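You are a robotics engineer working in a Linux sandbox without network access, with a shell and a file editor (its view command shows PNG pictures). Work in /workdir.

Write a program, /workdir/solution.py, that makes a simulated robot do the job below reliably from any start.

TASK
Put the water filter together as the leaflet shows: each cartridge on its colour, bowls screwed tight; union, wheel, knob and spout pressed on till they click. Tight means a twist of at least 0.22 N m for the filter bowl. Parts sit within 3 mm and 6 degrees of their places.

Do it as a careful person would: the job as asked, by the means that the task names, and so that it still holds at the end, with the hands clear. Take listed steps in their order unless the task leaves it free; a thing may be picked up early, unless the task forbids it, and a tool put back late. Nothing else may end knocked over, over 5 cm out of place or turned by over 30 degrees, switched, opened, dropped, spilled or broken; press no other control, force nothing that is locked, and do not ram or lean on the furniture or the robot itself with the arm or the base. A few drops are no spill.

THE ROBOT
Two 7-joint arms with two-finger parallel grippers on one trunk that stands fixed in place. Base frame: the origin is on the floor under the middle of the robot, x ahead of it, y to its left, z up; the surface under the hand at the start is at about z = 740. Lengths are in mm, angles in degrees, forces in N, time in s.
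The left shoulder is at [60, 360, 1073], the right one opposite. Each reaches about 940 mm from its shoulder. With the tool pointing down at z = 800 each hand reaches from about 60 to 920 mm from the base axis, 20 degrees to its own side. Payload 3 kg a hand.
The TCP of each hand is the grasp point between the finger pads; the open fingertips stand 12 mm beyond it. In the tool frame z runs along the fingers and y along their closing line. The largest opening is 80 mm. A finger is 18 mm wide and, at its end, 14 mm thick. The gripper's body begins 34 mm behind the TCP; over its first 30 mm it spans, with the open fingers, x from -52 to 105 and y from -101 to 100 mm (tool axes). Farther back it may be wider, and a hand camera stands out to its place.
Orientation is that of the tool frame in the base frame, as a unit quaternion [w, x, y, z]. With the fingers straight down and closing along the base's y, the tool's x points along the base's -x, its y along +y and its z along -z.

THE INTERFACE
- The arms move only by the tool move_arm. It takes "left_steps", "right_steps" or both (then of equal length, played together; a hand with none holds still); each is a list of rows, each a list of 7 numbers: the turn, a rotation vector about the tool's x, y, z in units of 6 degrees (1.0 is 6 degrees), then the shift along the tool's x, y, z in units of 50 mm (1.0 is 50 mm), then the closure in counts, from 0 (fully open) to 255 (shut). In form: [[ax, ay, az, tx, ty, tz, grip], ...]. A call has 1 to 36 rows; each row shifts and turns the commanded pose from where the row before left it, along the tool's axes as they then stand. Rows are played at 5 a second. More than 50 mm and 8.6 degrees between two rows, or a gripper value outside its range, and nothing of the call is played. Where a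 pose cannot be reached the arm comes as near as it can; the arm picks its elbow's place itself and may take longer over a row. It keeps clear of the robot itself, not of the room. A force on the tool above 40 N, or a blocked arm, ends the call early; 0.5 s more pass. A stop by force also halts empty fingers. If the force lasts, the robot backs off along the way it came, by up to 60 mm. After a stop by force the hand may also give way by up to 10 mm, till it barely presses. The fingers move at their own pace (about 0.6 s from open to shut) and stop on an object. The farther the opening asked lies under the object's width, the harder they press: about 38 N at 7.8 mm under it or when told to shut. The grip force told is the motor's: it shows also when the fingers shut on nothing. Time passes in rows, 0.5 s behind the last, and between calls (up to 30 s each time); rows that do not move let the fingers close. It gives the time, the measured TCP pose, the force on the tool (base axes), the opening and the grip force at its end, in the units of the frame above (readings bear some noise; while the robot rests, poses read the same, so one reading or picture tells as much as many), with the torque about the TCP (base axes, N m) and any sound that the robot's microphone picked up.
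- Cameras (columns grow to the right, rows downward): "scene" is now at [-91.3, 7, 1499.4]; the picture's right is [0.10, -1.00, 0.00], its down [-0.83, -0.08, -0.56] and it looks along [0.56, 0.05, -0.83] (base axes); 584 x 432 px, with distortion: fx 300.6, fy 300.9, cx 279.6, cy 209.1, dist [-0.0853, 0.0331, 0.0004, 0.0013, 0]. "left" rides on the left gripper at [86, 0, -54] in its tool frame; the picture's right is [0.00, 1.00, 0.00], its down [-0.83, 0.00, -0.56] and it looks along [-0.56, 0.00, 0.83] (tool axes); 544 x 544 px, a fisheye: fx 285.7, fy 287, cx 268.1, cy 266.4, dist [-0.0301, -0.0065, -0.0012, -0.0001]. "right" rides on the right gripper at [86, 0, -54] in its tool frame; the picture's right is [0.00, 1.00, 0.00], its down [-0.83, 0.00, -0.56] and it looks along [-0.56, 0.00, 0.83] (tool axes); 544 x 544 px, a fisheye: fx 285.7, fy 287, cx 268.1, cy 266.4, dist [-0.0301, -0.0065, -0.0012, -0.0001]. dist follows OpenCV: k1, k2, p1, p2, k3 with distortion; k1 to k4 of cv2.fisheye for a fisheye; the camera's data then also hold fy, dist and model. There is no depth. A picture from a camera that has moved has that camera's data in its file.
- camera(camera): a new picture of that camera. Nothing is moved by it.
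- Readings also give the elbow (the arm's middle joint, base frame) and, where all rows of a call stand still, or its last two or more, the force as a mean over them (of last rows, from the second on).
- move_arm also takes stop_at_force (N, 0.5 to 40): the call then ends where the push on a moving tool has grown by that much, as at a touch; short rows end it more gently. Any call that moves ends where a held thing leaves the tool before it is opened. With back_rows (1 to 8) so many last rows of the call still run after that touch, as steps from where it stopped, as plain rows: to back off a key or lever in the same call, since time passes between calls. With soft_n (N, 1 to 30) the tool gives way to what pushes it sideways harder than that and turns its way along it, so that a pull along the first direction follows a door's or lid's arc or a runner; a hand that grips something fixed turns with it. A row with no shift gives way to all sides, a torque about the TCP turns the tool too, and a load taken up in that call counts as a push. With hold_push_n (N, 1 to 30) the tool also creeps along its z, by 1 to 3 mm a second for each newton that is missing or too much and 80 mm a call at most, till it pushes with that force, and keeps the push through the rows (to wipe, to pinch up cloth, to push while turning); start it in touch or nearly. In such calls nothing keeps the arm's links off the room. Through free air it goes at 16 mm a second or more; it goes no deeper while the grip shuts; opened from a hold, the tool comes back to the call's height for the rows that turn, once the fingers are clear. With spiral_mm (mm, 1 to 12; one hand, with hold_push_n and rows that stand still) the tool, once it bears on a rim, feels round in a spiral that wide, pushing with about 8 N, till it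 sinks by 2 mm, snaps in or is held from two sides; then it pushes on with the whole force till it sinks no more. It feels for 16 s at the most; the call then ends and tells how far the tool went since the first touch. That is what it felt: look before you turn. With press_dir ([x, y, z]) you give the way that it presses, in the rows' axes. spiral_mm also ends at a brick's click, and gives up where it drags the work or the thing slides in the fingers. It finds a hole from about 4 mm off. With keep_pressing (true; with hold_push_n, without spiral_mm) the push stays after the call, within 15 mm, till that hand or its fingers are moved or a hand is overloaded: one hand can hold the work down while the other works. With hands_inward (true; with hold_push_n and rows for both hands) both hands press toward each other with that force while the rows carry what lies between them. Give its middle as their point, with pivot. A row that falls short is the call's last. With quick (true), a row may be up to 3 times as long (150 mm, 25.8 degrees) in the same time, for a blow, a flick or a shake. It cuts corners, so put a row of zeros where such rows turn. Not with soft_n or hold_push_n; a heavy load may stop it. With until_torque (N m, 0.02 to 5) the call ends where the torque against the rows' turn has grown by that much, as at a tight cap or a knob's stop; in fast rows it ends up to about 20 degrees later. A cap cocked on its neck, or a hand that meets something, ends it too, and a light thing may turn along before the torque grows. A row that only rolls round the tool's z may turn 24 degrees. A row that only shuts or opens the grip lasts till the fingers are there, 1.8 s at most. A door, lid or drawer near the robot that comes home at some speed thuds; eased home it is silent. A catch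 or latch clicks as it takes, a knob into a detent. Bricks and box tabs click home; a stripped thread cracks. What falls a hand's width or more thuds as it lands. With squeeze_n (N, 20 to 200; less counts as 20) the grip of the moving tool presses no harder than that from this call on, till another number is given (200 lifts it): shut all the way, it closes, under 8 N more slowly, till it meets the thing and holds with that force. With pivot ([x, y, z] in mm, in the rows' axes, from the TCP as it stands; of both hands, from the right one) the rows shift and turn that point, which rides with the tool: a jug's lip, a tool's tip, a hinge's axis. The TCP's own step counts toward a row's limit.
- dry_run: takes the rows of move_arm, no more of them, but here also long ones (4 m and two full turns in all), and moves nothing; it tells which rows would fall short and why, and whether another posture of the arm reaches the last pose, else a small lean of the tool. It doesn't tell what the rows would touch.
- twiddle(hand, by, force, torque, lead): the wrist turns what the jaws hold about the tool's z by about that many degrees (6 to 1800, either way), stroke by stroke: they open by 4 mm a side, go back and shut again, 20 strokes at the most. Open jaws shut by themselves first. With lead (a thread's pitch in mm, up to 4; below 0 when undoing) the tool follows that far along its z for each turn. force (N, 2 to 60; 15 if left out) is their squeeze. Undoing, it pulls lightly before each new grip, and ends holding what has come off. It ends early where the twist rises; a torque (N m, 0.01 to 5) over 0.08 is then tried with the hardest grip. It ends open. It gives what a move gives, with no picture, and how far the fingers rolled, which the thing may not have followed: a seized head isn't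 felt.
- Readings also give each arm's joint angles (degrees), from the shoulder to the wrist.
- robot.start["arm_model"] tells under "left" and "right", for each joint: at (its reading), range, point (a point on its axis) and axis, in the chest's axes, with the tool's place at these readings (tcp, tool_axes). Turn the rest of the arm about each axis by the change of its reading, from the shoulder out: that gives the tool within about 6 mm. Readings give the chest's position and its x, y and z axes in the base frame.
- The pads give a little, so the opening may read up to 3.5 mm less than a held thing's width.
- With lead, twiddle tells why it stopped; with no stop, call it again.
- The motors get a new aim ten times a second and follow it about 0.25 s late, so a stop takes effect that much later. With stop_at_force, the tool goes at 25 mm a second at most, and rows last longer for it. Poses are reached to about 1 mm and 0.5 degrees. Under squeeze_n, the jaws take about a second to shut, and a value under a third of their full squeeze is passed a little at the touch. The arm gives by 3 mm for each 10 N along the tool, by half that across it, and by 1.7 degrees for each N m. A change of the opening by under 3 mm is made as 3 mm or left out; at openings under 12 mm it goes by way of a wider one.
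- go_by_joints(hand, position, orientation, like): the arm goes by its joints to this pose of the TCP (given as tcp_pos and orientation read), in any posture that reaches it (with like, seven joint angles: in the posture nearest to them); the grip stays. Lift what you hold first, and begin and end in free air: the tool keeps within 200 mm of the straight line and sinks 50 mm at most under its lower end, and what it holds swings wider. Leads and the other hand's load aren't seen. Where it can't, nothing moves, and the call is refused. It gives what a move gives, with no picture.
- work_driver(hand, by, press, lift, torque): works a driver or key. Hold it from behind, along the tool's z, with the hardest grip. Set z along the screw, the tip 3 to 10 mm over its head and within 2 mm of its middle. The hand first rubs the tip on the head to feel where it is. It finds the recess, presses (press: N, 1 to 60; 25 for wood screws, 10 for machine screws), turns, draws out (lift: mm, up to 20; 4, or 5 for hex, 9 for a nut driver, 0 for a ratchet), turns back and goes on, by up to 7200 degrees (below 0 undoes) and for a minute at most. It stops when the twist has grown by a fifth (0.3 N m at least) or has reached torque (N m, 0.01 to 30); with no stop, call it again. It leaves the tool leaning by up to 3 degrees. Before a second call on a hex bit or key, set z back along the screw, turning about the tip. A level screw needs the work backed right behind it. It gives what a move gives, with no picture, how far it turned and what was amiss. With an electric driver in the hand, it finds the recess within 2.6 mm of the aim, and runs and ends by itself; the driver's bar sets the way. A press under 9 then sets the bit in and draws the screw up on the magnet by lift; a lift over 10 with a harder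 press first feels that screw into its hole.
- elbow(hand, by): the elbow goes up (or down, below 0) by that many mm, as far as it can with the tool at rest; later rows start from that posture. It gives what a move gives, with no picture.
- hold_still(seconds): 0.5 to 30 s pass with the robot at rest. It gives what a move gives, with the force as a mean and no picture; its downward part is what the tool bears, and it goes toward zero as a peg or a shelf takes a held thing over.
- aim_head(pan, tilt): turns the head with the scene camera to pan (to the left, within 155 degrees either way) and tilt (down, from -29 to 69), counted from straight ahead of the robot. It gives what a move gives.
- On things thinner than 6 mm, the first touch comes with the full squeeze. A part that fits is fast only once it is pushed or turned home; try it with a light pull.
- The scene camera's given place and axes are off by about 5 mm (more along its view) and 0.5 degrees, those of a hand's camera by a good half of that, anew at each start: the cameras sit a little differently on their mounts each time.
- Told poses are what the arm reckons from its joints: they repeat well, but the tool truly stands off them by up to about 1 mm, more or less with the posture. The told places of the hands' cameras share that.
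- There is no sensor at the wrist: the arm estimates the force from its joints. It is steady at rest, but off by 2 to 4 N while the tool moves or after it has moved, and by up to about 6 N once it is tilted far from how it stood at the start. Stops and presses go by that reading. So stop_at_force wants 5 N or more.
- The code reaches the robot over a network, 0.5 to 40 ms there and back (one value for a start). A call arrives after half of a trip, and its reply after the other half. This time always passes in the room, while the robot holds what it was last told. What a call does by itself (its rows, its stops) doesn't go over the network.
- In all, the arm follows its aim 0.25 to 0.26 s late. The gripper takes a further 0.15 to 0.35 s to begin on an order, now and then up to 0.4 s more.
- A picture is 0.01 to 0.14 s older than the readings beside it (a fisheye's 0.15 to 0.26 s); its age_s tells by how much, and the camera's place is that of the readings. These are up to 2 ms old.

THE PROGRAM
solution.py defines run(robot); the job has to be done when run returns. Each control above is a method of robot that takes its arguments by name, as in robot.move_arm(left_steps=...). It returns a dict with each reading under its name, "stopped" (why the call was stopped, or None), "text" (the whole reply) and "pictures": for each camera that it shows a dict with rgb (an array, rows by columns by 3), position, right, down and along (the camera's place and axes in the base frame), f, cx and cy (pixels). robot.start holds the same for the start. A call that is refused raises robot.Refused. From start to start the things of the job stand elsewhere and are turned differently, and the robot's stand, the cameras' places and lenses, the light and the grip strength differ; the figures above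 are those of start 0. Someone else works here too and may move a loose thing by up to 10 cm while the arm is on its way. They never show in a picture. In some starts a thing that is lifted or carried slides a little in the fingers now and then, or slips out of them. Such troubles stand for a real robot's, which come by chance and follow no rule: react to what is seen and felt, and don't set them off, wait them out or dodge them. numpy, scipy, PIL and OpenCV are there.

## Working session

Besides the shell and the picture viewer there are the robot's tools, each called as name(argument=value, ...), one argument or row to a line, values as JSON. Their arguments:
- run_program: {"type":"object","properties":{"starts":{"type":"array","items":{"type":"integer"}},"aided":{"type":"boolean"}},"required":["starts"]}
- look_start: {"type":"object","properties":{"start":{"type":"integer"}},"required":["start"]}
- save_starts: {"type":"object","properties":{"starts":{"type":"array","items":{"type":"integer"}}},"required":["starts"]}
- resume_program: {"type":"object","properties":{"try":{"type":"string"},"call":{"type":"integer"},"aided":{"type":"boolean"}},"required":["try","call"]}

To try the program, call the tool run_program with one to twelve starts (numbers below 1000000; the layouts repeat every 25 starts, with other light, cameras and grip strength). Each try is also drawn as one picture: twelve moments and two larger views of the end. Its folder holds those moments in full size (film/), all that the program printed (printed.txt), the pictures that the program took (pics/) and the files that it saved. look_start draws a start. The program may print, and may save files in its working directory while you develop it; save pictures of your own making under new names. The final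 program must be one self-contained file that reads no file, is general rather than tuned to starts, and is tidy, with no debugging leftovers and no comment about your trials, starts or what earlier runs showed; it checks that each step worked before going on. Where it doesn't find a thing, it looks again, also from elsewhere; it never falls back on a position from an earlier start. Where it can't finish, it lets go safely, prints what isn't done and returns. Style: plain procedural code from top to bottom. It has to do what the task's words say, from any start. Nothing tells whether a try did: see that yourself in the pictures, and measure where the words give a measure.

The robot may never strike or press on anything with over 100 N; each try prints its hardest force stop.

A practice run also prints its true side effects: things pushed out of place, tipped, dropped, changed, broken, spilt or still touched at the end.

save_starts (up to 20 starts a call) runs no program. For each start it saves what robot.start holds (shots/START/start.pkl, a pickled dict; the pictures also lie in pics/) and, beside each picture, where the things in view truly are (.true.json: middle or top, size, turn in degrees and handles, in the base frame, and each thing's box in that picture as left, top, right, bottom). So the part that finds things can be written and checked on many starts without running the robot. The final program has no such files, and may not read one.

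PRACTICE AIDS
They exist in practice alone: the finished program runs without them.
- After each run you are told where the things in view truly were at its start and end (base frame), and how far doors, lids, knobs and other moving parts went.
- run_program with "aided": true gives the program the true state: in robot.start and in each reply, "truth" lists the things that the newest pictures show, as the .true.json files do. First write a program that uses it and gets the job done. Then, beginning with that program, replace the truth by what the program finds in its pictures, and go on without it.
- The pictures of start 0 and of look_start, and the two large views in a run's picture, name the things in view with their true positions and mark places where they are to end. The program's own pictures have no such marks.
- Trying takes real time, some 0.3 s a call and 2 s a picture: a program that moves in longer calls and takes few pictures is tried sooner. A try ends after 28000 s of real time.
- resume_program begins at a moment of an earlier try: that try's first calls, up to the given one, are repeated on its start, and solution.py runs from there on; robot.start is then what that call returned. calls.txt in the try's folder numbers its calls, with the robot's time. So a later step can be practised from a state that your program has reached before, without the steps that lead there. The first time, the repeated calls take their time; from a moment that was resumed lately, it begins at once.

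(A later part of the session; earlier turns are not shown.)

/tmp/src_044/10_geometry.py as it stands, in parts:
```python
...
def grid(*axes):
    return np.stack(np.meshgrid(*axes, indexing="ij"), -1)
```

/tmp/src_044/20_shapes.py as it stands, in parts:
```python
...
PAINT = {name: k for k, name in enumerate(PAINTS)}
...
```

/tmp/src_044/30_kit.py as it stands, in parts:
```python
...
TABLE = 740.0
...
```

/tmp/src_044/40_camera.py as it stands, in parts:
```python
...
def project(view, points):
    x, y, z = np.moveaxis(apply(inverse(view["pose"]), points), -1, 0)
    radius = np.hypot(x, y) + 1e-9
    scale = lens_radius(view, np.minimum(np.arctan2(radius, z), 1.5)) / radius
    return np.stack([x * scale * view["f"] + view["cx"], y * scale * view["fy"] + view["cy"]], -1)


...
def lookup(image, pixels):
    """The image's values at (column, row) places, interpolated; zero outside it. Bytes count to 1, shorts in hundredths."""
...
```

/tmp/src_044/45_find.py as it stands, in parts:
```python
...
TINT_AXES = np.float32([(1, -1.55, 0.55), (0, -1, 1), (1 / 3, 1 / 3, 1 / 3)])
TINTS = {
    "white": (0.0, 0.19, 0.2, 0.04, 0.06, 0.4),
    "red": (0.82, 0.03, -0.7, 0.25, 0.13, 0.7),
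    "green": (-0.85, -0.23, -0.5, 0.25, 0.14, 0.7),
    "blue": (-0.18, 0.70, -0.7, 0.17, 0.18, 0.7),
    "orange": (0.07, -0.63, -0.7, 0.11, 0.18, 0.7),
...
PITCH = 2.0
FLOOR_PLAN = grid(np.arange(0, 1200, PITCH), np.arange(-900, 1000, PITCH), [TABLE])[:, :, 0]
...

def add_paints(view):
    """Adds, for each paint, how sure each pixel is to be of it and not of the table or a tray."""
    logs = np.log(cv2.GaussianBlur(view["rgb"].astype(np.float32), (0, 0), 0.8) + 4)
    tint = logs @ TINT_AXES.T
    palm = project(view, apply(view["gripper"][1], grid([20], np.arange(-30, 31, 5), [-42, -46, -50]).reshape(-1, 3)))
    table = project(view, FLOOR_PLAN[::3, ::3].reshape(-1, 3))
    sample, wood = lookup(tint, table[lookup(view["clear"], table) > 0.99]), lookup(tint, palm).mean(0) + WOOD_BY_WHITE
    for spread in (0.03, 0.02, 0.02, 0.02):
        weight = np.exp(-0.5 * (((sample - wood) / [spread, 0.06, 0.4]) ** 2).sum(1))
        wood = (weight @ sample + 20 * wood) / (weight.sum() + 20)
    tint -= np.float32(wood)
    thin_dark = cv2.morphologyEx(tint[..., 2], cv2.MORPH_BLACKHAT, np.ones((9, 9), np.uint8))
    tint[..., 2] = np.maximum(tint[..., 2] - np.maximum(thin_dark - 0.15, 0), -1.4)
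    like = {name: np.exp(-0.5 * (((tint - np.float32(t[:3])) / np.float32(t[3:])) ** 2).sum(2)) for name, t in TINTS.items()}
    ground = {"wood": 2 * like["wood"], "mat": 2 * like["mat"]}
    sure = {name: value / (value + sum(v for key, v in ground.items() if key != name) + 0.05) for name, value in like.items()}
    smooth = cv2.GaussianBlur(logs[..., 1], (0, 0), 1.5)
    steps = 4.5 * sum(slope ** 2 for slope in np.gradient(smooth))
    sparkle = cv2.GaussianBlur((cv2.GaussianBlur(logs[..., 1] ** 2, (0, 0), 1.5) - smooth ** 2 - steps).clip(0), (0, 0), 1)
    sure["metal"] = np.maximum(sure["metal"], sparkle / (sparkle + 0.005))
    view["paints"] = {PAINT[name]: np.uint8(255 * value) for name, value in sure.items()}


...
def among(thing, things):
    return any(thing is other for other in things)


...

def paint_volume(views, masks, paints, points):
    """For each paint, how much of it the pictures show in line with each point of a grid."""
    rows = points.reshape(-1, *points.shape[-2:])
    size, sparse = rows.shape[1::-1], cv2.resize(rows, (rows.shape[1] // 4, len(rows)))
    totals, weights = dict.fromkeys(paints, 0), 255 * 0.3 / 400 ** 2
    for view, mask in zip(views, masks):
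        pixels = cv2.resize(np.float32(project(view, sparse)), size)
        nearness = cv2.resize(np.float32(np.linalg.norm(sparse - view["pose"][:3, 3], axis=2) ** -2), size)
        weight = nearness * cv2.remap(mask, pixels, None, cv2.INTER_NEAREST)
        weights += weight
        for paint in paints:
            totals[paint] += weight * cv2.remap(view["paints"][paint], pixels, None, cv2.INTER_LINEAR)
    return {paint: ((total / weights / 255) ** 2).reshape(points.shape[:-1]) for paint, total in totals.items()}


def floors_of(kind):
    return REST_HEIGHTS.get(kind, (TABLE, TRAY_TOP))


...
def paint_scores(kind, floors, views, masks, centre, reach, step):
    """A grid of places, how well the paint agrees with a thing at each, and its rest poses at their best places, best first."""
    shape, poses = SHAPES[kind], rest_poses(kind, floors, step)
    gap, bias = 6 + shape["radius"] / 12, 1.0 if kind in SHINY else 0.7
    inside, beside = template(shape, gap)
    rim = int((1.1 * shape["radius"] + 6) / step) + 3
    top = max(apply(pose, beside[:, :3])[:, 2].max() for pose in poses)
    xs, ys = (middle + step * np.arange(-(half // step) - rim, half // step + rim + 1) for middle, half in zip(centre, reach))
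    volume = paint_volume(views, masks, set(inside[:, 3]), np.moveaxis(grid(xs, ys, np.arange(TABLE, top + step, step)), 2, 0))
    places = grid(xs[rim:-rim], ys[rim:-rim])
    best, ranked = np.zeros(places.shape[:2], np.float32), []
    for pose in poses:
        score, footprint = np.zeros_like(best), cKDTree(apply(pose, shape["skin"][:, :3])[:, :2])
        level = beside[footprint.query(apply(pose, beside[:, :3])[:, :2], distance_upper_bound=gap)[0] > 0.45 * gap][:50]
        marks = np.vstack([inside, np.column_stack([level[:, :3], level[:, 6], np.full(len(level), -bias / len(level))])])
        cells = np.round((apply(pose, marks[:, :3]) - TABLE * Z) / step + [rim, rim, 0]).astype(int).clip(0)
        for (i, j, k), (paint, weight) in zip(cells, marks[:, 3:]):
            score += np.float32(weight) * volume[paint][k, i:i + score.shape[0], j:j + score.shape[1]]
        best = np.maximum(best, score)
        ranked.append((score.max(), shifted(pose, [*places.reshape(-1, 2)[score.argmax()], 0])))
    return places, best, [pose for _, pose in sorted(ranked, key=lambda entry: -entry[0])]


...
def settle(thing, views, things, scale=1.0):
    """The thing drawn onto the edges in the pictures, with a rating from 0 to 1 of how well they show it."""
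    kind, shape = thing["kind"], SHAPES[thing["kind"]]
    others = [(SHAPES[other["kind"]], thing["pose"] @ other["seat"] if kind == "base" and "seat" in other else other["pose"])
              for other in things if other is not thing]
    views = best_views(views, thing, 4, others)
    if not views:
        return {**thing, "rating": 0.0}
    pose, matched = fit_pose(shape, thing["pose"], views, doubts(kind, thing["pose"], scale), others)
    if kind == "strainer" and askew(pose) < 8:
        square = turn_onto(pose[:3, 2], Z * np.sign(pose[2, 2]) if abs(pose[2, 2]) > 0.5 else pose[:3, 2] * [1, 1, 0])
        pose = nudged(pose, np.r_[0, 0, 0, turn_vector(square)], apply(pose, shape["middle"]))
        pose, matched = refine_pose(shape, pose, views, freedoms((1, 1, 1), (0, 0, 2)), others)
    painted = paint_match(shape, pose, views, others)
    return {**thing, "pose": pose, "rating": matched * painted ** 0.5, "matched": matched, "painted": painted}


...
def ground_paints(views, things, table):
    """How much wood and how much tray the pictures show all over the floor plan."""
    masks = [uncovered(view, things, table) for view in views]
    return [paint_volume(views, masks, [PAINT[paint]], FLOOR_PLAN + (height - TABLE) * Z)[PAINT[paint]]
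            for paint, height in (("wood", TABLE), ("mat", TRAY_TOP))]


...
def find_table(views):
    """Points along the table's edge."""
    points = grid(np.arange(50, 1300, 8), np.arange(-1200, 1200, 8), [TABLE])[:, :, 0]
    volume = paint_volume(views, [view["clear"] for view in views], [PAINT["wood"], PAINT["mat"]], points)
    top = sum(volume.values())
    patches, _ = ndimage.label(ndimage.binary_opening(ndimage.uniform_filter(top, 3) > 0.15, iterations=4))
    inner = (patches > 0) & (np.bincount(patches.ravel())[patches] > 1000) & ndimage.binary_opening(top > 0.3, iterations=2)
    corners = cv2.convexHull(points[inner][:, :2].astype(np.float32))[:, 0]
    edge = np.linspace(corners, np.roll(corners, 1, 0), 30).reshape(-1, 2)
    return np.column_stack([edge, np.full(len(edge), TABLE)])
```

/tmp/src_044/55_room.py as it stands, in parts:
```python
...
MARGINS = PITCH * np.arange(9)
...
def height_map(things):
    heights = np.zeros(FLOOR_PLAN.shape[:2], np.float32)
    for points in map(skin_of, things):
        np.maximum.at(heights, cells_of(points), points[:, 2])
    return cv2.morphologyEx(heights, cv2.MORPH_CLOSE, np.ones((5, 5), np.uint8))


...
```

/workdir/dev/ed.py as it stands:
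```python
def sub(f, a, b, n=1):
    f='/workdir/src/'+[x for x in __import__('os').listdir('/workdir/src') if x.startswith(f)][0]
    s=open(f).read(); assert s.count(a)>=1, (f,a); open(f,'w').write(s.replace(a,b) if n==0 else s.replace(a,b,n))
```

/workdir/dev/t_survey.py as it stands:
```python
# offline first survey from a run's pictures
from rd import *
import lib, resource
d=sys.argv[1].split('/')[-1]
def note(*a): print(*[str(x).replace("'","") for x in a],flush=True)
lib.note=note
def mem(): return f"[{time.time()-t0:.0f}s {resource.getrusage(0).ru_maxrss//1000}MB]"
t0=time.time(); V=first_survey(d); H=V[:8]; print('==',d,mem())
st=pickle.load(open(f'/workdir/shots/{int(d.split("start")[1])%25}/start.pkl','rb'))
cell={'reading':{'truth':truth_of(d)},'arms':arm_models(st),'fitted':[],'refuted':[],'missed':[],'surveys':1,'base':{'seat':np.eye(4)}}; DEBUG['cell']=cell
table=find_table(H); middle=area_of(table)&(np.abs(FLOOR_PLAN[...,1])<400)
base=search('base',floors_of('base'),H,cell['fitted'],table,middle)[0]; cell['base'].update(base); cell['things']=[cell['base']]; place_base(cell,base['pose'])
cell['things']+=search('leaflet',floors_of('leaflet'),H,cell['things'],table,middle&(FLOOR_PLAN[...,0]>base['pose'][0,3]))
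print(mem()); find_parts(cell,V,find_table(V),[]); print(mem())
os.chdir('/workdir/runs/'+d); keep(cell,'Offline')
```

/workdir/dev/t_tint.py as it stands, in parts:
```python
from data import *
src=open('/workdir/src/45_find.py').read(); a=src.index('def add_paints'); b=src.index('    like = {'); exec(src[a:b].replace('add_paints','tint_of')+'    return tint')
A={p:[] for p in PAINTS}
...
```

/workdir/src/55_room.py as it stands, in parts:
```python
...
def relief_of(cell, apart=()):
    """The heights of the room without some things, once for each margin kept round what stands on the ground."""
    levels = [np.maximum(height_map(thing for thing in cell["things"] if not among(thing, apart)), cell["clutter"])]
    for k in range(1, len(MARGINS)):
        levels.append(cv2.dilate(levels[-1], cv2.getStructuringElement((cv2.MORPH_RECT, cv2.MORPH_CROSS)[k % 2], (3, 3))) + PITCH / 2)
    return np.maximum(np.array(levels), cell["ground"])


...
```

```bash
cd /workdir/dev; cat rd.py lib.py | head -70; python t_survey.py ../runs/050_start128
```

```text
from lib import *
import gzip
def cellof(d,n): return pickle.load(gzip.open(f'/workdir/runs/{d}/cell{n}.pkl.gz'))
def pics(d,a=1,b=9999): return [f for f in sorted(glob.glob(f'/workdir/runs/{d}/pics/*.png'),key=num) if a<=num(f)<=b and 'scene' not in f]
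def num(f): return int(f.split('/')[-1].split('_')[0])
def near(d,p,a=1,b=9999,dist=200):
    out=[]
    for f in pics(d,a,b):
        j=json.load(open(f.replace('.png','.json'))); r=np.array(p)-j['position']
        if np.linalg.norm(r)<dist and angle_between(r,j['along'])<35: out.append(f)
    return out
def anycell(d): return pickle.load(gzip.open(sorted(glob.glob(f'/workdir/runs/{d}/cell[1-9S]*.pkl.gz'))[0]))
def views(d,fs,w=80,m=None):
    f=f'/workdir/runs/{d}/mounts.pkl'; m=m or (pickle.load(open(f,'rb')) if os.path.exists(f) else anycell(d)['mounts']); V=[]
    for f in fs:
        h='left' if 'left' in f else 'right'; v=loadview(f,m[h],w); v['hand']=h; add_paints(v); V.append(v)
    return V
def truth_of(d):
    t=json.load(open(glob.glob(f'/workdir/shots/{int(d.split("start")[1])%25}/pics/*scene*.true.json')[0])); return t['things']
def unpack(cell):
    cell["ground"] = np.float32(cell["ground"]); cell["clutter"] = np.float32(cell["clutter"])
    cell["bare"] = np.unpackbits(cell["bare"])[:cell["ground"].size].reshape(cell["ground"].shape) > 0; cell.setdefault('table', ndimage.binary_fill_holes(ndimage.binary_closing(cell['bare'] | (cell['ground'] > TABLE), iterations=5))); return cell
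def first_survey(d):
    """views of the first survey, calibrated (cached)"""
    fs=pics(d)[:38]; f=f'/workdir/runs/{d}/mounts.pkl'
    if glob.glob(f'/workdir/runs/{d}/cell[1-9S]*.pkl.gz'): m=anycell(d)['mounts']
    elif os.path.exists(f): m=pickle.load(open(f,'rb'))
    else:
        t=truth_of(d)[0]; B=pose_of([*t['centre'][:2],TABLE],turn(Z*t['yaw'])); m={}
        for h,a in (('left',8),('right',23)): m[h]=calibrate([loadview(x) for x in fs[a:a+6]],B)[0]
        pickle.dump(m,open(f,'wb'))
    return views(d,fs[:8]+fs[14:23]+fs[29:],m=m)
# development access to the program's parts
import glob, json, sys, pickle
from PIL import Image
for _f in sorted(glob.glob('/workdir/src/[0-9]*.py')):
    exec(compile(open(_f).read(), _f, 'exec'), globals())
CAM_NOM = pose_of([86,0,-54], np.array([[0,1,0],[-.8265,0,-.563],[-.563,0,.8265]]).T)
def loadview(path, fix=np.eye(4), w=80):
    p = json.load(open(path.replace('.png','.json'))); p['rgb'] = np.array(Image.open(path).convert('RGB'))
    R = Rotation.from_matrix(np.array([p['right'],p['down'],p['along']]).T).as_matrix()
    v = make_view(p, pose_of(p['position'], R)@inverse(CAM_NOM), w); v['name']=path.split('/')[-1]; v['pose']=v['told']@fix
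    return v
def crop(v,p,r,size=300,gamma=.8):
    c=project(v,np.array([p],float))[0]; r=r*286/np.linalg.norm(v['pose'][:3,3]-p); sc=size/(2*r)
    return cv2.warpAffine((255*(v['rgb']/255.)**gamma).astype(np.uint8),np.array([[sc,0,-(c[0]-r)*sc],[0,sc,-(c[1]-r)*sc]]),(size,size),flags=cv2.INTER_CUBIC)
def overlay(view, things, box=None, sc=4, size=None):
    pts=[seen_edges(s,p,view,[t for t in things if t[1] is not p])[1] for s,p in things]
    pts=np.vstack(pts)
    if box is None:
        if not len(pts): return np.zeros((size or 10,size or 10,3),np.uint8)
        lo,hi=pts.min(0)-10,pts.max(0)+10
        if size: m=(lo+hi)/2; r=(hi-lo).max()/2; lo,hi=m-r,m+r
        box=(*lo,*hi)
    if size: sc=size/(box[2]-box[0])
    W,H=(size,size) if size else (int((box[2]-box[0])*sc),int((box[3]-box[1])*sc))
    M=np.array([[sc,0,-box[0]*sc],[0,sc,-box[1]*sc]])
    im=cv2.warpAffine(view['rgb'],M,(W,H),flags=cv2.INTER_CUBIC)
    for p in pts: cv2.circle(im,tuple(int(x) for x in np.round((p-box[:2])*sc*16)),14,(0,255,255),-1,cv2.LINE_AA,4)
    cv2.putText(im,view.get('name',''),(2,10),0,.35,(255,255,0),1)
    return im
def mosaic(ims, cols, out='/workdir/pics/a.png'):
    w=max(i.shape[1] for i in ims);h=max(i.shape[0] for i in ims)
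    W=np.zeros((h*((len(ims)+cols-1)//cols),w*min(cols,len(ims)),3),np.uint8)
    for k,i in enumerate(ims): W[(k//cols)*h:(k//cols)*h+i.shape[0],(k%cols)*w:(k%cols)*w+i.shape[1]]=i
    Image.fromarray(W).save(out)
def pstr(p): return f"{p[:3,3].round(2)} z={p[:3,2].round(3)} yaw={heading(p[:3,0]):.2f}"
np.set_printoptions(suppress=True, linewidth=170)
== 050_start128 [8s 372MB]
base [r0.51 d0.9 t0/0 y0 c0.51, r0.06 d129.4 t0/0 y-5 c0.06]
leaflet [r0.76 [797, -32, 872] t60 c0.63]
[19s 434MB]
bowl [r0.55 d1.3 t91/91 c0.55, r0.52 d2.0 t90/90 c0.52, r0.51 d1.4 t90/91 c0.51, r0.36 d79.0 t89/90 c0.36]
orange [r0.57 d1.4 t1/0 c0.57]
union [r0.64 d1.6 t0/0 y-0 c0.64]
cream [r0.43 d1.4 t1/0 c0.43]
black [r0.65 d1.8 t91/90 c0.65, r0.09 d37.4 t1/90 c0.09]
seal [r0.48 d1.0 t1/0 c0.48, r0.47 d0.9 t1/0 c0.47, r0.46 d1.4 t1/0 c0.46, r0.06 d52.9 t1/0 c0.06]
wheel [r0.61 d0.9 t2/0 c0.61]
knob [r0.51 [430, -223, 759] t1 c0.51]
disc [r0.50 d2.2 t1/0 c0.50, r0.41 d1.4 t0/3 c0.41, r0.35 d0.8 t3/4 c0.35]
spout [r0.43 [455, -307, 813] t2 c0.43, r0.13 [448, 280, 749] t88 c0.13]
strainer [r0.55 d2.4 t90/90 c0.55, r0.21 d551.0 t90/90 c0.10]
[77s 624MB]
```

```bash
cd /workdir; cp -r src /tmp/src_050; cat dev/ed.py; grep -n '"rgb"\|"paints"\|"within"' src/*.py | cut -c1-170; cat dev/p2.sh; cd dev; (for s in 131 133; do python t_survey.py ../runs/050_start$s > /tmp/old_$s.txt; done) & (for s in 134 144; do python t_survey.py ../runs/050_start$s > /tmp/old_$s.txt; done); wait
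```

```text
def sub(f, a, b, n=1):
    f='/workdir/src/'+[x for x in __import__('os').listdir('/workdir/src') if x.startswith(f)][0]
    s=open(f).read(); assert s.count(a)>=1, (f,a); open(f,'w').write(s.replace(a,b) if n==0 else s.replace(a,b,n))
src/05_debug.py:16:        im = cv2.warpAffine(v["rgb"], np.array([[k, 0, (r - c[0]) * k], [0, k, (r - c[1]) * k]]), (size, size), flags=cv2.INTER_AREA)  #DEBUG
src/40_camera.py:46:    height, breadth = picture["rgb"].shape[:2]
src/40_camera.py:51:    for name, mask in (("within", within), ("clear", within & ~ndimage.binary_dilation(hidden.reshape(within.shape), iterations=3))):
src/40_camera.py:53:    image = cv2.GaussianBlur(picture["rgb"].astype(np.float32), (0, 0), 1.0)
src/40_camera.py:70:    shown = (lookup(view["within"], pixels) > 0.99) & (np.linalg.norm(along, axis=1) * reach > 0.03 * view["f"])
src/45_find.py:43:    logs = np.log(cv2.GaussianBlur(view["rgb"].astype(np.float32), (0, 0), 0.8) + 4)
src/45_find.py:61:    view["paints"] = {PAINT[name]: np.uint8(255 * value) for name, value in sure.items()}
src/45_find.py:108:            totals[paint] += weight * cv2.remap(view["paints"][paint], pixels, None, cv2.INTER_LINEAR)
src/45_find.py:200:        shown = ((rays * normals).sum(1) < -0.35) & (lookup(view["within"], pixels) > 0.99)
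src/45_find.py:202:        found += [lookup(view["paints"][paint], pixels[shown & (skin[:, 6] == paint)]) for paint in set(skin[shown, 6])]
# run a script over run dirs on two cores
export OMP_NUM_THREADS=1 OPENBLAS_NUM_THREADS=1; cd /workdir/dev; S=$1; shift
printf '%s\n' "$@" | xargs -P2 -I{} sh -c "python $S {} > {}/$(basename $S .py).txt 2>&1"
for d in "$@"; do cat $d/$(basename $S .py).txt; done
```

```bash
cd /workdir/dev; cat > /tmp/e.py <<'E'
from ed import sub
sub('45','''    """Adds, for each paint, how sure each pixel is to be of it and not of the table or a tray."""
    logs = np.log(cv2.GaussianBlur(view["rgb"].astype(np.float32), (0, 0), 0.8) + 4)
    tint = logs @ TINT_AXES.T
''','''    """Adds, for each paint, a half-size picture of how sure each pixel is to be of it and not of the table or a tray."""
    logs = np.log(cv2.GaussianBlur(view.pop("rgb").astype(np.float32), (0, 0), 0.8) + 4)
    tint = logs @ TINT_AXES.T
''')
sub('45','''    like = {name: np.exp(-0.5 * (((tint - np.float32(t[:3])) / np.float32(t[3:])) ** 2).sum(2)) for name, t in TINTS.items()}
    ground = {"wood": 2 * like["wood"], "mat": 2 * like["mat"]}
    sure = {name: value / (value + sum(v for key, v in ground.items() if key != name) + 0.05) for name, value in like.items()}
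    smooth''','''    smooth''')
sub('45','''    sure["metal"] = np.maximum(sure["metal"], sparkle / (sparkle + 0.005))
    view["paints"] = {PAINT[name]: np.uint8(255 * value) for name, value in sure.items()}
''','''    ground, view["paints"] = {name: 2 * likeness(tint, name) for name in ("wood", "mat")}, {}
    for name in TINTS:
        like = likeness(tint, name)
        sure = like / (like + sum(value for key, value in ground.items() if key != name) + 0.05)
        if name == "metal":
            sure = np.maximum(sure, sparkle / (sparkle + 0.005))
        view["paints"][PAINT[name]] = cv2.resize(np.uint8(255 * sure), None, fx=0.5, fy=0.5, interpolation=cv2.INTER_AREA)


def halved(pixels):
    return (pixels - 0.5) / 2
''')
sub('45','''def add_paints(view):''','''def likeness(tint, paint):
    middle, spread = np.float32(TINTS[paint]).reshape(2, 3)
    return np.exp(-0.5 * sum(((tint[..., k] - middle[k]) / spread[k]) ** 2 for k in range(3)))


def add_paints(view):''')
s=open('/workdir/src/45_find.py').read()
a=s.index('def paint_volume'); b=s.index('def floors_of')
sub('45',s[a:b],'''def paint_volume(views, masks, paints, xs, ys, zs):
    """For each paint, how much of it the pictures show in line with each point of a grid, by z, x and y."""
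    few, slabs = cv2.resize(np.float32([ys]), (len(ys) // 4, 1))[0], []
    sparse = np.roll(grid(np.float32(zs), np.float32(xs), few), -1, 3).reshape(-1, len(few), 3)
    for rows in np.array_split(sparse, len(sparse) * len(ys) // 150000 + 1):
        size, totals, weights = (len(ys), len(rows)), 0, 255 * 0.3 / 400 ** 2
        for view, mask in zip(views, masks):
            pixels = cv2.resize(np.float32(project(view, rows)), size)
            nearness = cv2.resize(np.float32(np.linalg.norm(rows - view["pose"][:3, 3], axis=2) ** -2), size)
            weight = nearness * cv2.remap(mask, pixels, None, cv2.INTER_NEAREST)
            weights += weight
            totals += weight * [cv2.remap(view["paints"][paint], halved(pixels), None, cv2.INTER_LINEAR) for paint in paints]
        slabs.append((totals / weights / 255) ** 2)
    return dict(zip(paints, np.hstack(slabs).reshape(len(paints), len(zs), len(xs), len(ys))))


''')
sub('45','set(inside[:, 3]), np.moveaxis(grid(xs, ys, np.arange(TABLE, top + step, step)), 2, 0))','set(inside[:, 3]), xs, ys, np.arange(TABLE, top + step, step))')
sub('45','lookup(view["paints"][paint], pixels[shown & (skin[:, 6] == paint)])','lookup(view["paints"][paint], halved(pixels[shown & (skin[:, 6] == paint)]))')
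sub('45','[PAINT[paint]], FLOOR_PLAN + (height - TABLE) * Z)[PAINT[paint]]','[PAINT[paint]], FLOOR_PLAN[:, 0, 0], FLOOR_PLAN[0, :, 1], [height])[PAINT[paint]][0]')
sub('45','''    points = grid(np.arange(50, 1300, 8), np.arange(-1200, 1200, 8), [TABLE])[:, :, 0]
    volume = paint_volume(views, [view["clear"] for view in views], [PAINT["wood"], PAINT["mat"]], points)
    top = sum(volume.values())
''','''    xs, ys = np.arange(50, 1300, 8), np.arange(-1200, 1200, 8)
    volume = paint_volume(views, [view["clear"] for view in views], [PAINT["wood"], PAINT["mat"]], xs, ys, [TABLE])
    top = sum(volume.values())[0]
''')
sub('45','cv2.convexHull(points[inner][:, :2].astype(np.float32))','cv2.convexHull(grid(xs, ys)[inner].astype(np.float32))')
sub('45','''"matched": matched, ''','')
sub('05','im = cv2.warpAffine(v["rgb"],','im = cv2.warpAffine(np.uint8(v["image"] // 100),')
sub('55','''    levels = [np.maximum(height_map(thing for thing in cell["things"] if not among(thing, apart)), cell["clutter"])]
    for k in range(1, len(MARGINS)):
        levels.append(cv2.dilate(levels[-1], cv2.getStructuringElement((cv2.MORPH_RECT, cv2.MORPH_CROSS)[k % 2], (3, 3))) + PITCH / 2)
    return np.maximum(np.array(levels), cell["ground"])
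''','''    levels = np.empty((len(MARGINS), *FLOOR_PLAN.shape[:2]), np.float32)
    levels[0] = np.maximum(height_map(thing for thing in cell["things"] if not among(thing, apart)), cell["clutter"])
    for k in range(1, len(MARGINS)):
        levels[k] = cv2.dilate(levels[k - 1], cv2.getStructuringElement((cv2.MORPH_RECT, cv2.MORPH_CROSS)[k % 2], (3, 3))) + PITCH / 2
    return np.maximum(levels, cell["ground"], out=levels)
''')
E
python - < /tmp/e.py; grep -n '"matched"\|\[.matched.\]' ../src/*.py | cut -c1-120
sed -i 's/v\[.hand.\]=h; add_paints(v); V.append(v)/v["hand"]=h; rgb=v["rgb"]; add_paints(v); V.append(v if os.environ.get("LEAN") else {**v,"rgb":rgb})/' rd.py
sed -i 's/def mem(): .*/def mem(): d=dict(l.split(":") for l in open("\/proc\/self\/status")); return f"[{time.time()-t0:.0f}s peak private {(int(d['"'VmHWM'"'].split()[0])-int(d['"'RssFile'"'].split()[0]))\/\/1000}MB]"/' t_survey.py
export LEAN=1; (for s in 131 133; do python t_survey.py ../runs/050_start$s > /tmp/new_$s.txt; done) & (for s in 134 144; do python t_survey.py ../runs/050_start$s > /tmp/new_$s.txt; done); wait; for s in 131 133; do paste -d'\n' /tmp/old_$s.txt /tmp/new_$s.txt | cut -c1-130; done; tail -qn1 /tmp/new_1*.txt
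```

```text
== 050_start131 [6s 371MB]
== 050_start131 [3s peak private 200MB]
base [r0.49 d2.5 t0/0 y1 c0.49]
base [r0.49 d2.5 t0/0 y1 c0.49]
leaflet [r0.70 [778, -26, 873] t60 c0.57]
leaflet [r0.70 [778, -26, 873] t60 c0.57]
[14s 431MB]
[11s peak private 241MB]
bowl [r0.53 d1.6 t90/90 c0.53, r0.52 d0.5 t90/90 c0.52, r0.51 d1.2 t90/90 c0.51, r0.24 d97.5 t90/90 c0.24]
bowl [r0.53 d1.5 t90/90 c0.53, r0.51 d0.6 t90/90 c0.51, r0.51 d1.2 t90/90 c0.51, r0.24 d97.5 t90/90 c0.24]
orange [r0.59 d0.7 t1/0 c0.59, r0.04 d182.7 t93/0 c0.04]
orange [r0.58 d0.7 t1/0 c0.58, r0.03 d181.3 t92/0 c0.03]
union [r0.58 d0.5 t44/47 y1 c0.58]
union [r0.57 d0.5 t44/47 y1 c0.57]
cream [r0.50 d1.6 t0/0 c0.50]
cream [r0.50 d1.6 t0/0 c0.50]
black [r0.54 d1.6 t0/0 c0.54]
black [r0.54 d1.3 t1/0 c0.54, r0.08 d716.0 t1/0 c0.08]
seal [r0.54 d1.1 t1/0 c0.54, r0.53 d0.8 t1/0 c0.53, r0.52 d0.9 t0/0 c0.52, r0.09 d605.2 t11/0 c0.09]
seal [r0.52 d1.1 t1/0 c0.52, r0.51 d0.8 t1/0 c0.51, r0.50 d0.9 t1/0 c0.50, r0.10 d603.2 t0/0 c0.10]
wheel [r0.55 d1.6 t1/0 c0.55]
wheel [r0.54 d1.6 t2/0 c0.54]
knob [r0.58 [419, -331, 761] t4 c0.58]
knob [r0.60 [419, -331, 759] t2 c0.60]
disc [r0.43 d1.9 t1/0 c0.43, r0.34 d0.9 t2/3 c0.34, r0.34 d1.8 t6/0 c0.34]
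disc [r0.42 d2.4 t1/0 c0.42, r0.34 d1.9 t7/0 c0.34, r0.34 d0.9 t2/3 c0.34]
spout [r0.38 [389, -383, 814] t1 c0.38, r0.22 [297, 288, 748] t84 c0.22]
spout [r0.38 [389, -383, 814] t1 c0.38, r0.22 [266, -339, 805] t3 c0.22]
strainer [r0.56 d3.0 t90/90 c0.56, r0.29 d648.7 t90/90 c0.29]
strainer [r0.56 d3.0 t90/90 c0.56, r0.28 d649.3 t90/90 c0.28]
[133s 681MB]
[87s peak private 264MB]
== 050_start133 [8s 373MB]
== 050_start133 [3s peak private 201MB]
base [r0.57 d2.0 t0/0 y-0 c0.57]
base [r0.56 d1.9 t0/0 y-0 c0.56, r0.17 d318.9 t0/0 y36 c0.17]
leaflet [r0.75 [729, 82, 874] t60 c0.63]
leaflet [r0.75 [729, 82, 874] t60 c0.63]
[15s 432MB]
[9s peak private 238MB]
bowl [r0.61 d0.4 t90/90 c0.61, r0.56 d1.0 t90/90 c0.56, r0.53 d0.2 t90/90 c0.53, r0.16 d73.7 t90/90 c0.16]
bowl [r0.61 d0.4 t90/90 c0.61, r0.56 d1.0 t90/90 c0.56, r0.53 d0.7 t90/90 c0.53, r0.13 d62.7 t87/90 c0.13]
orange [r0.67 d2.4 t0/0 c0.67]
orange [r0.67 d2.3 t0/0 c0.67]
union [r0.72 d1.4 t2/0 y1 c0.72]
union [r0.71 d1.1 t2/0 y1 c0.71]
cream [r0.60 d2.3 t90/90 c0.60]
cream [r0.60 d2.3 t91/90 c0.60]
black [r0.65 d2.4 t0/0 c0.65]
black [r0.65 d2.4 t0/0 c0.65]
seal [r0.53 d1.2 t1/0 c0.53, r0.52 d1.4 t0/0 c0.52, r0.48 d1.4 t1/0 c0.48, r0.09 d51.6 t0/0 c0.09]
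seal [r0.52 d1.1 t3/0 c0.52, r0.51 d1.4 t1/0 c0.51, r0.48 d1.3 t3/0 c0.48, r0.09 d48.5 t1/0 c0.09]
wheel [r0.59 d1.0 t1/0 c0.59]
wheel [r0.59 d1.1 t1/0 c0.59]
knob [r0.56 [518, -380, 750] t2 c0.56]
knob [r0.57 [518, -380, 751] t1 c0.57]
disc [r0.44 d1.6 t1/0 c0.44, r0.44 d1.9 t1/0 c0.44, r0.42 d1.5 t2/0 c0.42]
disc [r0.43 d1.9 t1/0 c0.43, r0.43 d1.5 t1/0 c0.43, r0.42 d2.1 t1/0 c0.42]
spout [r0.40 [344, -296, 814] t1 c0.40, r0.23 [354, 689, 755] t89 c0.15]
spout [r0.39 [344, -296, 814] t1 c0.39, r0.22 [343, 690, 756] t90 c0.14]
strainer [r0.63 d1.3 t90/90 c0.63]
strainer [r0.62 d1.3 t90/90 c0.62]
[87s 622MB]
[107s peak private 255MB]
[87s peak private 264MB]
[107s peak private 255MB]
[81s peak private 253MB]
[112s peak private 254MB]
```

```bash
cd /workdir/dev; export LEAN=1; export OMP_NUM_THREADS=1 OPENBLAS_NUM_THREADS=1; python t_survey.py ../runs/050_start131 | tail -1 & python t_survey.py ../runs/050_start134 | tail -1; wait; for s in 134 144; do paste -d'\n' /tmp/old_$s.txt /tmp/new_$s.txt | cut -c1-100 | grep -E "^(seal|disc|spout|strai|cream)"; done; python -c "import threadpoolctl" ; python -c "import pyflakes"; python -c "import numpy; print(numpy.__version__)"
```

```text
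[73s peak private 251MB]
[78s peak private 262MB]
cream [r0.51 d0.4 t1/0 c0.51]
cream [r0.50 d0.4 t1/0 c0.50]
seal [r0.52 d1.1 t1/0 c0.52, r0.50 d1.1 t0/0 c0.50, r0.49 d0.8 t1/0 c0.49, r0.09 d52.9 t1/0 c0.09]
seal [r0.50 d1.1 t1/0 c0.50, r0.48 d1.1 t1/0 c0.48, r0.47 d0.8 t1/0 c0.47, r0.06 d53.7 t20/0 c0.06]
disc [r0.41 d1.1 t2/0 c0.41, r0.34 d1.1 t0/3 c0.34, r0.31 d0.9 t1/0 c0.31]
disc [r0.41 d0.9 t3/0 c0.41, r0.34 d1.0 t1/3 c0.34, r0.32 d1.3 t2/0 c0.32]
spout [r0.36 [494, -244, 813] t1 c0.36, r0.23 [494, 741, 749] t89 c0.15]
spout [r0.35 [494, -244, 813] t1 c0.35, r0.24 [518, 741, 756] t86 c0.16]
strainer [r0.58 d1.3 t90/90 c0.58]
strainer [r0.58 d1.3 t90/90 c0.58]
cream [r0.53 d1.1 t91/90 c0.53]
cream [r0.53 d1.3 t89/90 c0.53]
seal [r0.52 d0.8 t1/0 c0.52, r0.52 d1.6 t1/0 c0.52, r0.52 d1.2 t1/0 c0.52]
seal [r0.51 d0.7 t1/0 c0.51, r0.50 d1.3 t1/0 c0.50, r0.49 d1.6 t1/0 c0.49, r0.08 d51.2 t20/0 c0.08]
disc [r0.50 d1.3 t36/37 c0.50, r0.37 d0.4 t1/0 c0.37, r0.35 d1.5 t3/0 c0.35]
disc [r0.50 d1.3 t36/37 c0.50, r0.37 d0.4 t1/0 c0.37, r0.35 d1.0 t1/0 c0.35, r0.32 d281.2 t177/0 c0.
spout [r0.34 [417, -312, 813] t1 c0.34, r0.20 [721, -46, 814] t1 c0.20]
spout [r0.34 [417, -311, 814] t2 c0.34, r0.24 [467, 692, 755] t89 c0.19]
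strainer [r0.49 d0.4 t0/0 c0.49, r0.35 d557.5 t90/0 c0.17]
strainer [r0.49 d0.4 t0/0 c0.49, r0.36 d557.7 t90/0 c0.18]
2.3.5Traceback (most recent call last):
  File "<string>", line 1, in <module>
    import threadpoolctl
ModuleNotFoundError: No module named 'threadpoolctl'
Traceback (most recent call last):
  File "<string>", line 1, in <module>
    import pyflakes
ModuleNotFoundError: No module named 'pyflakes'
```

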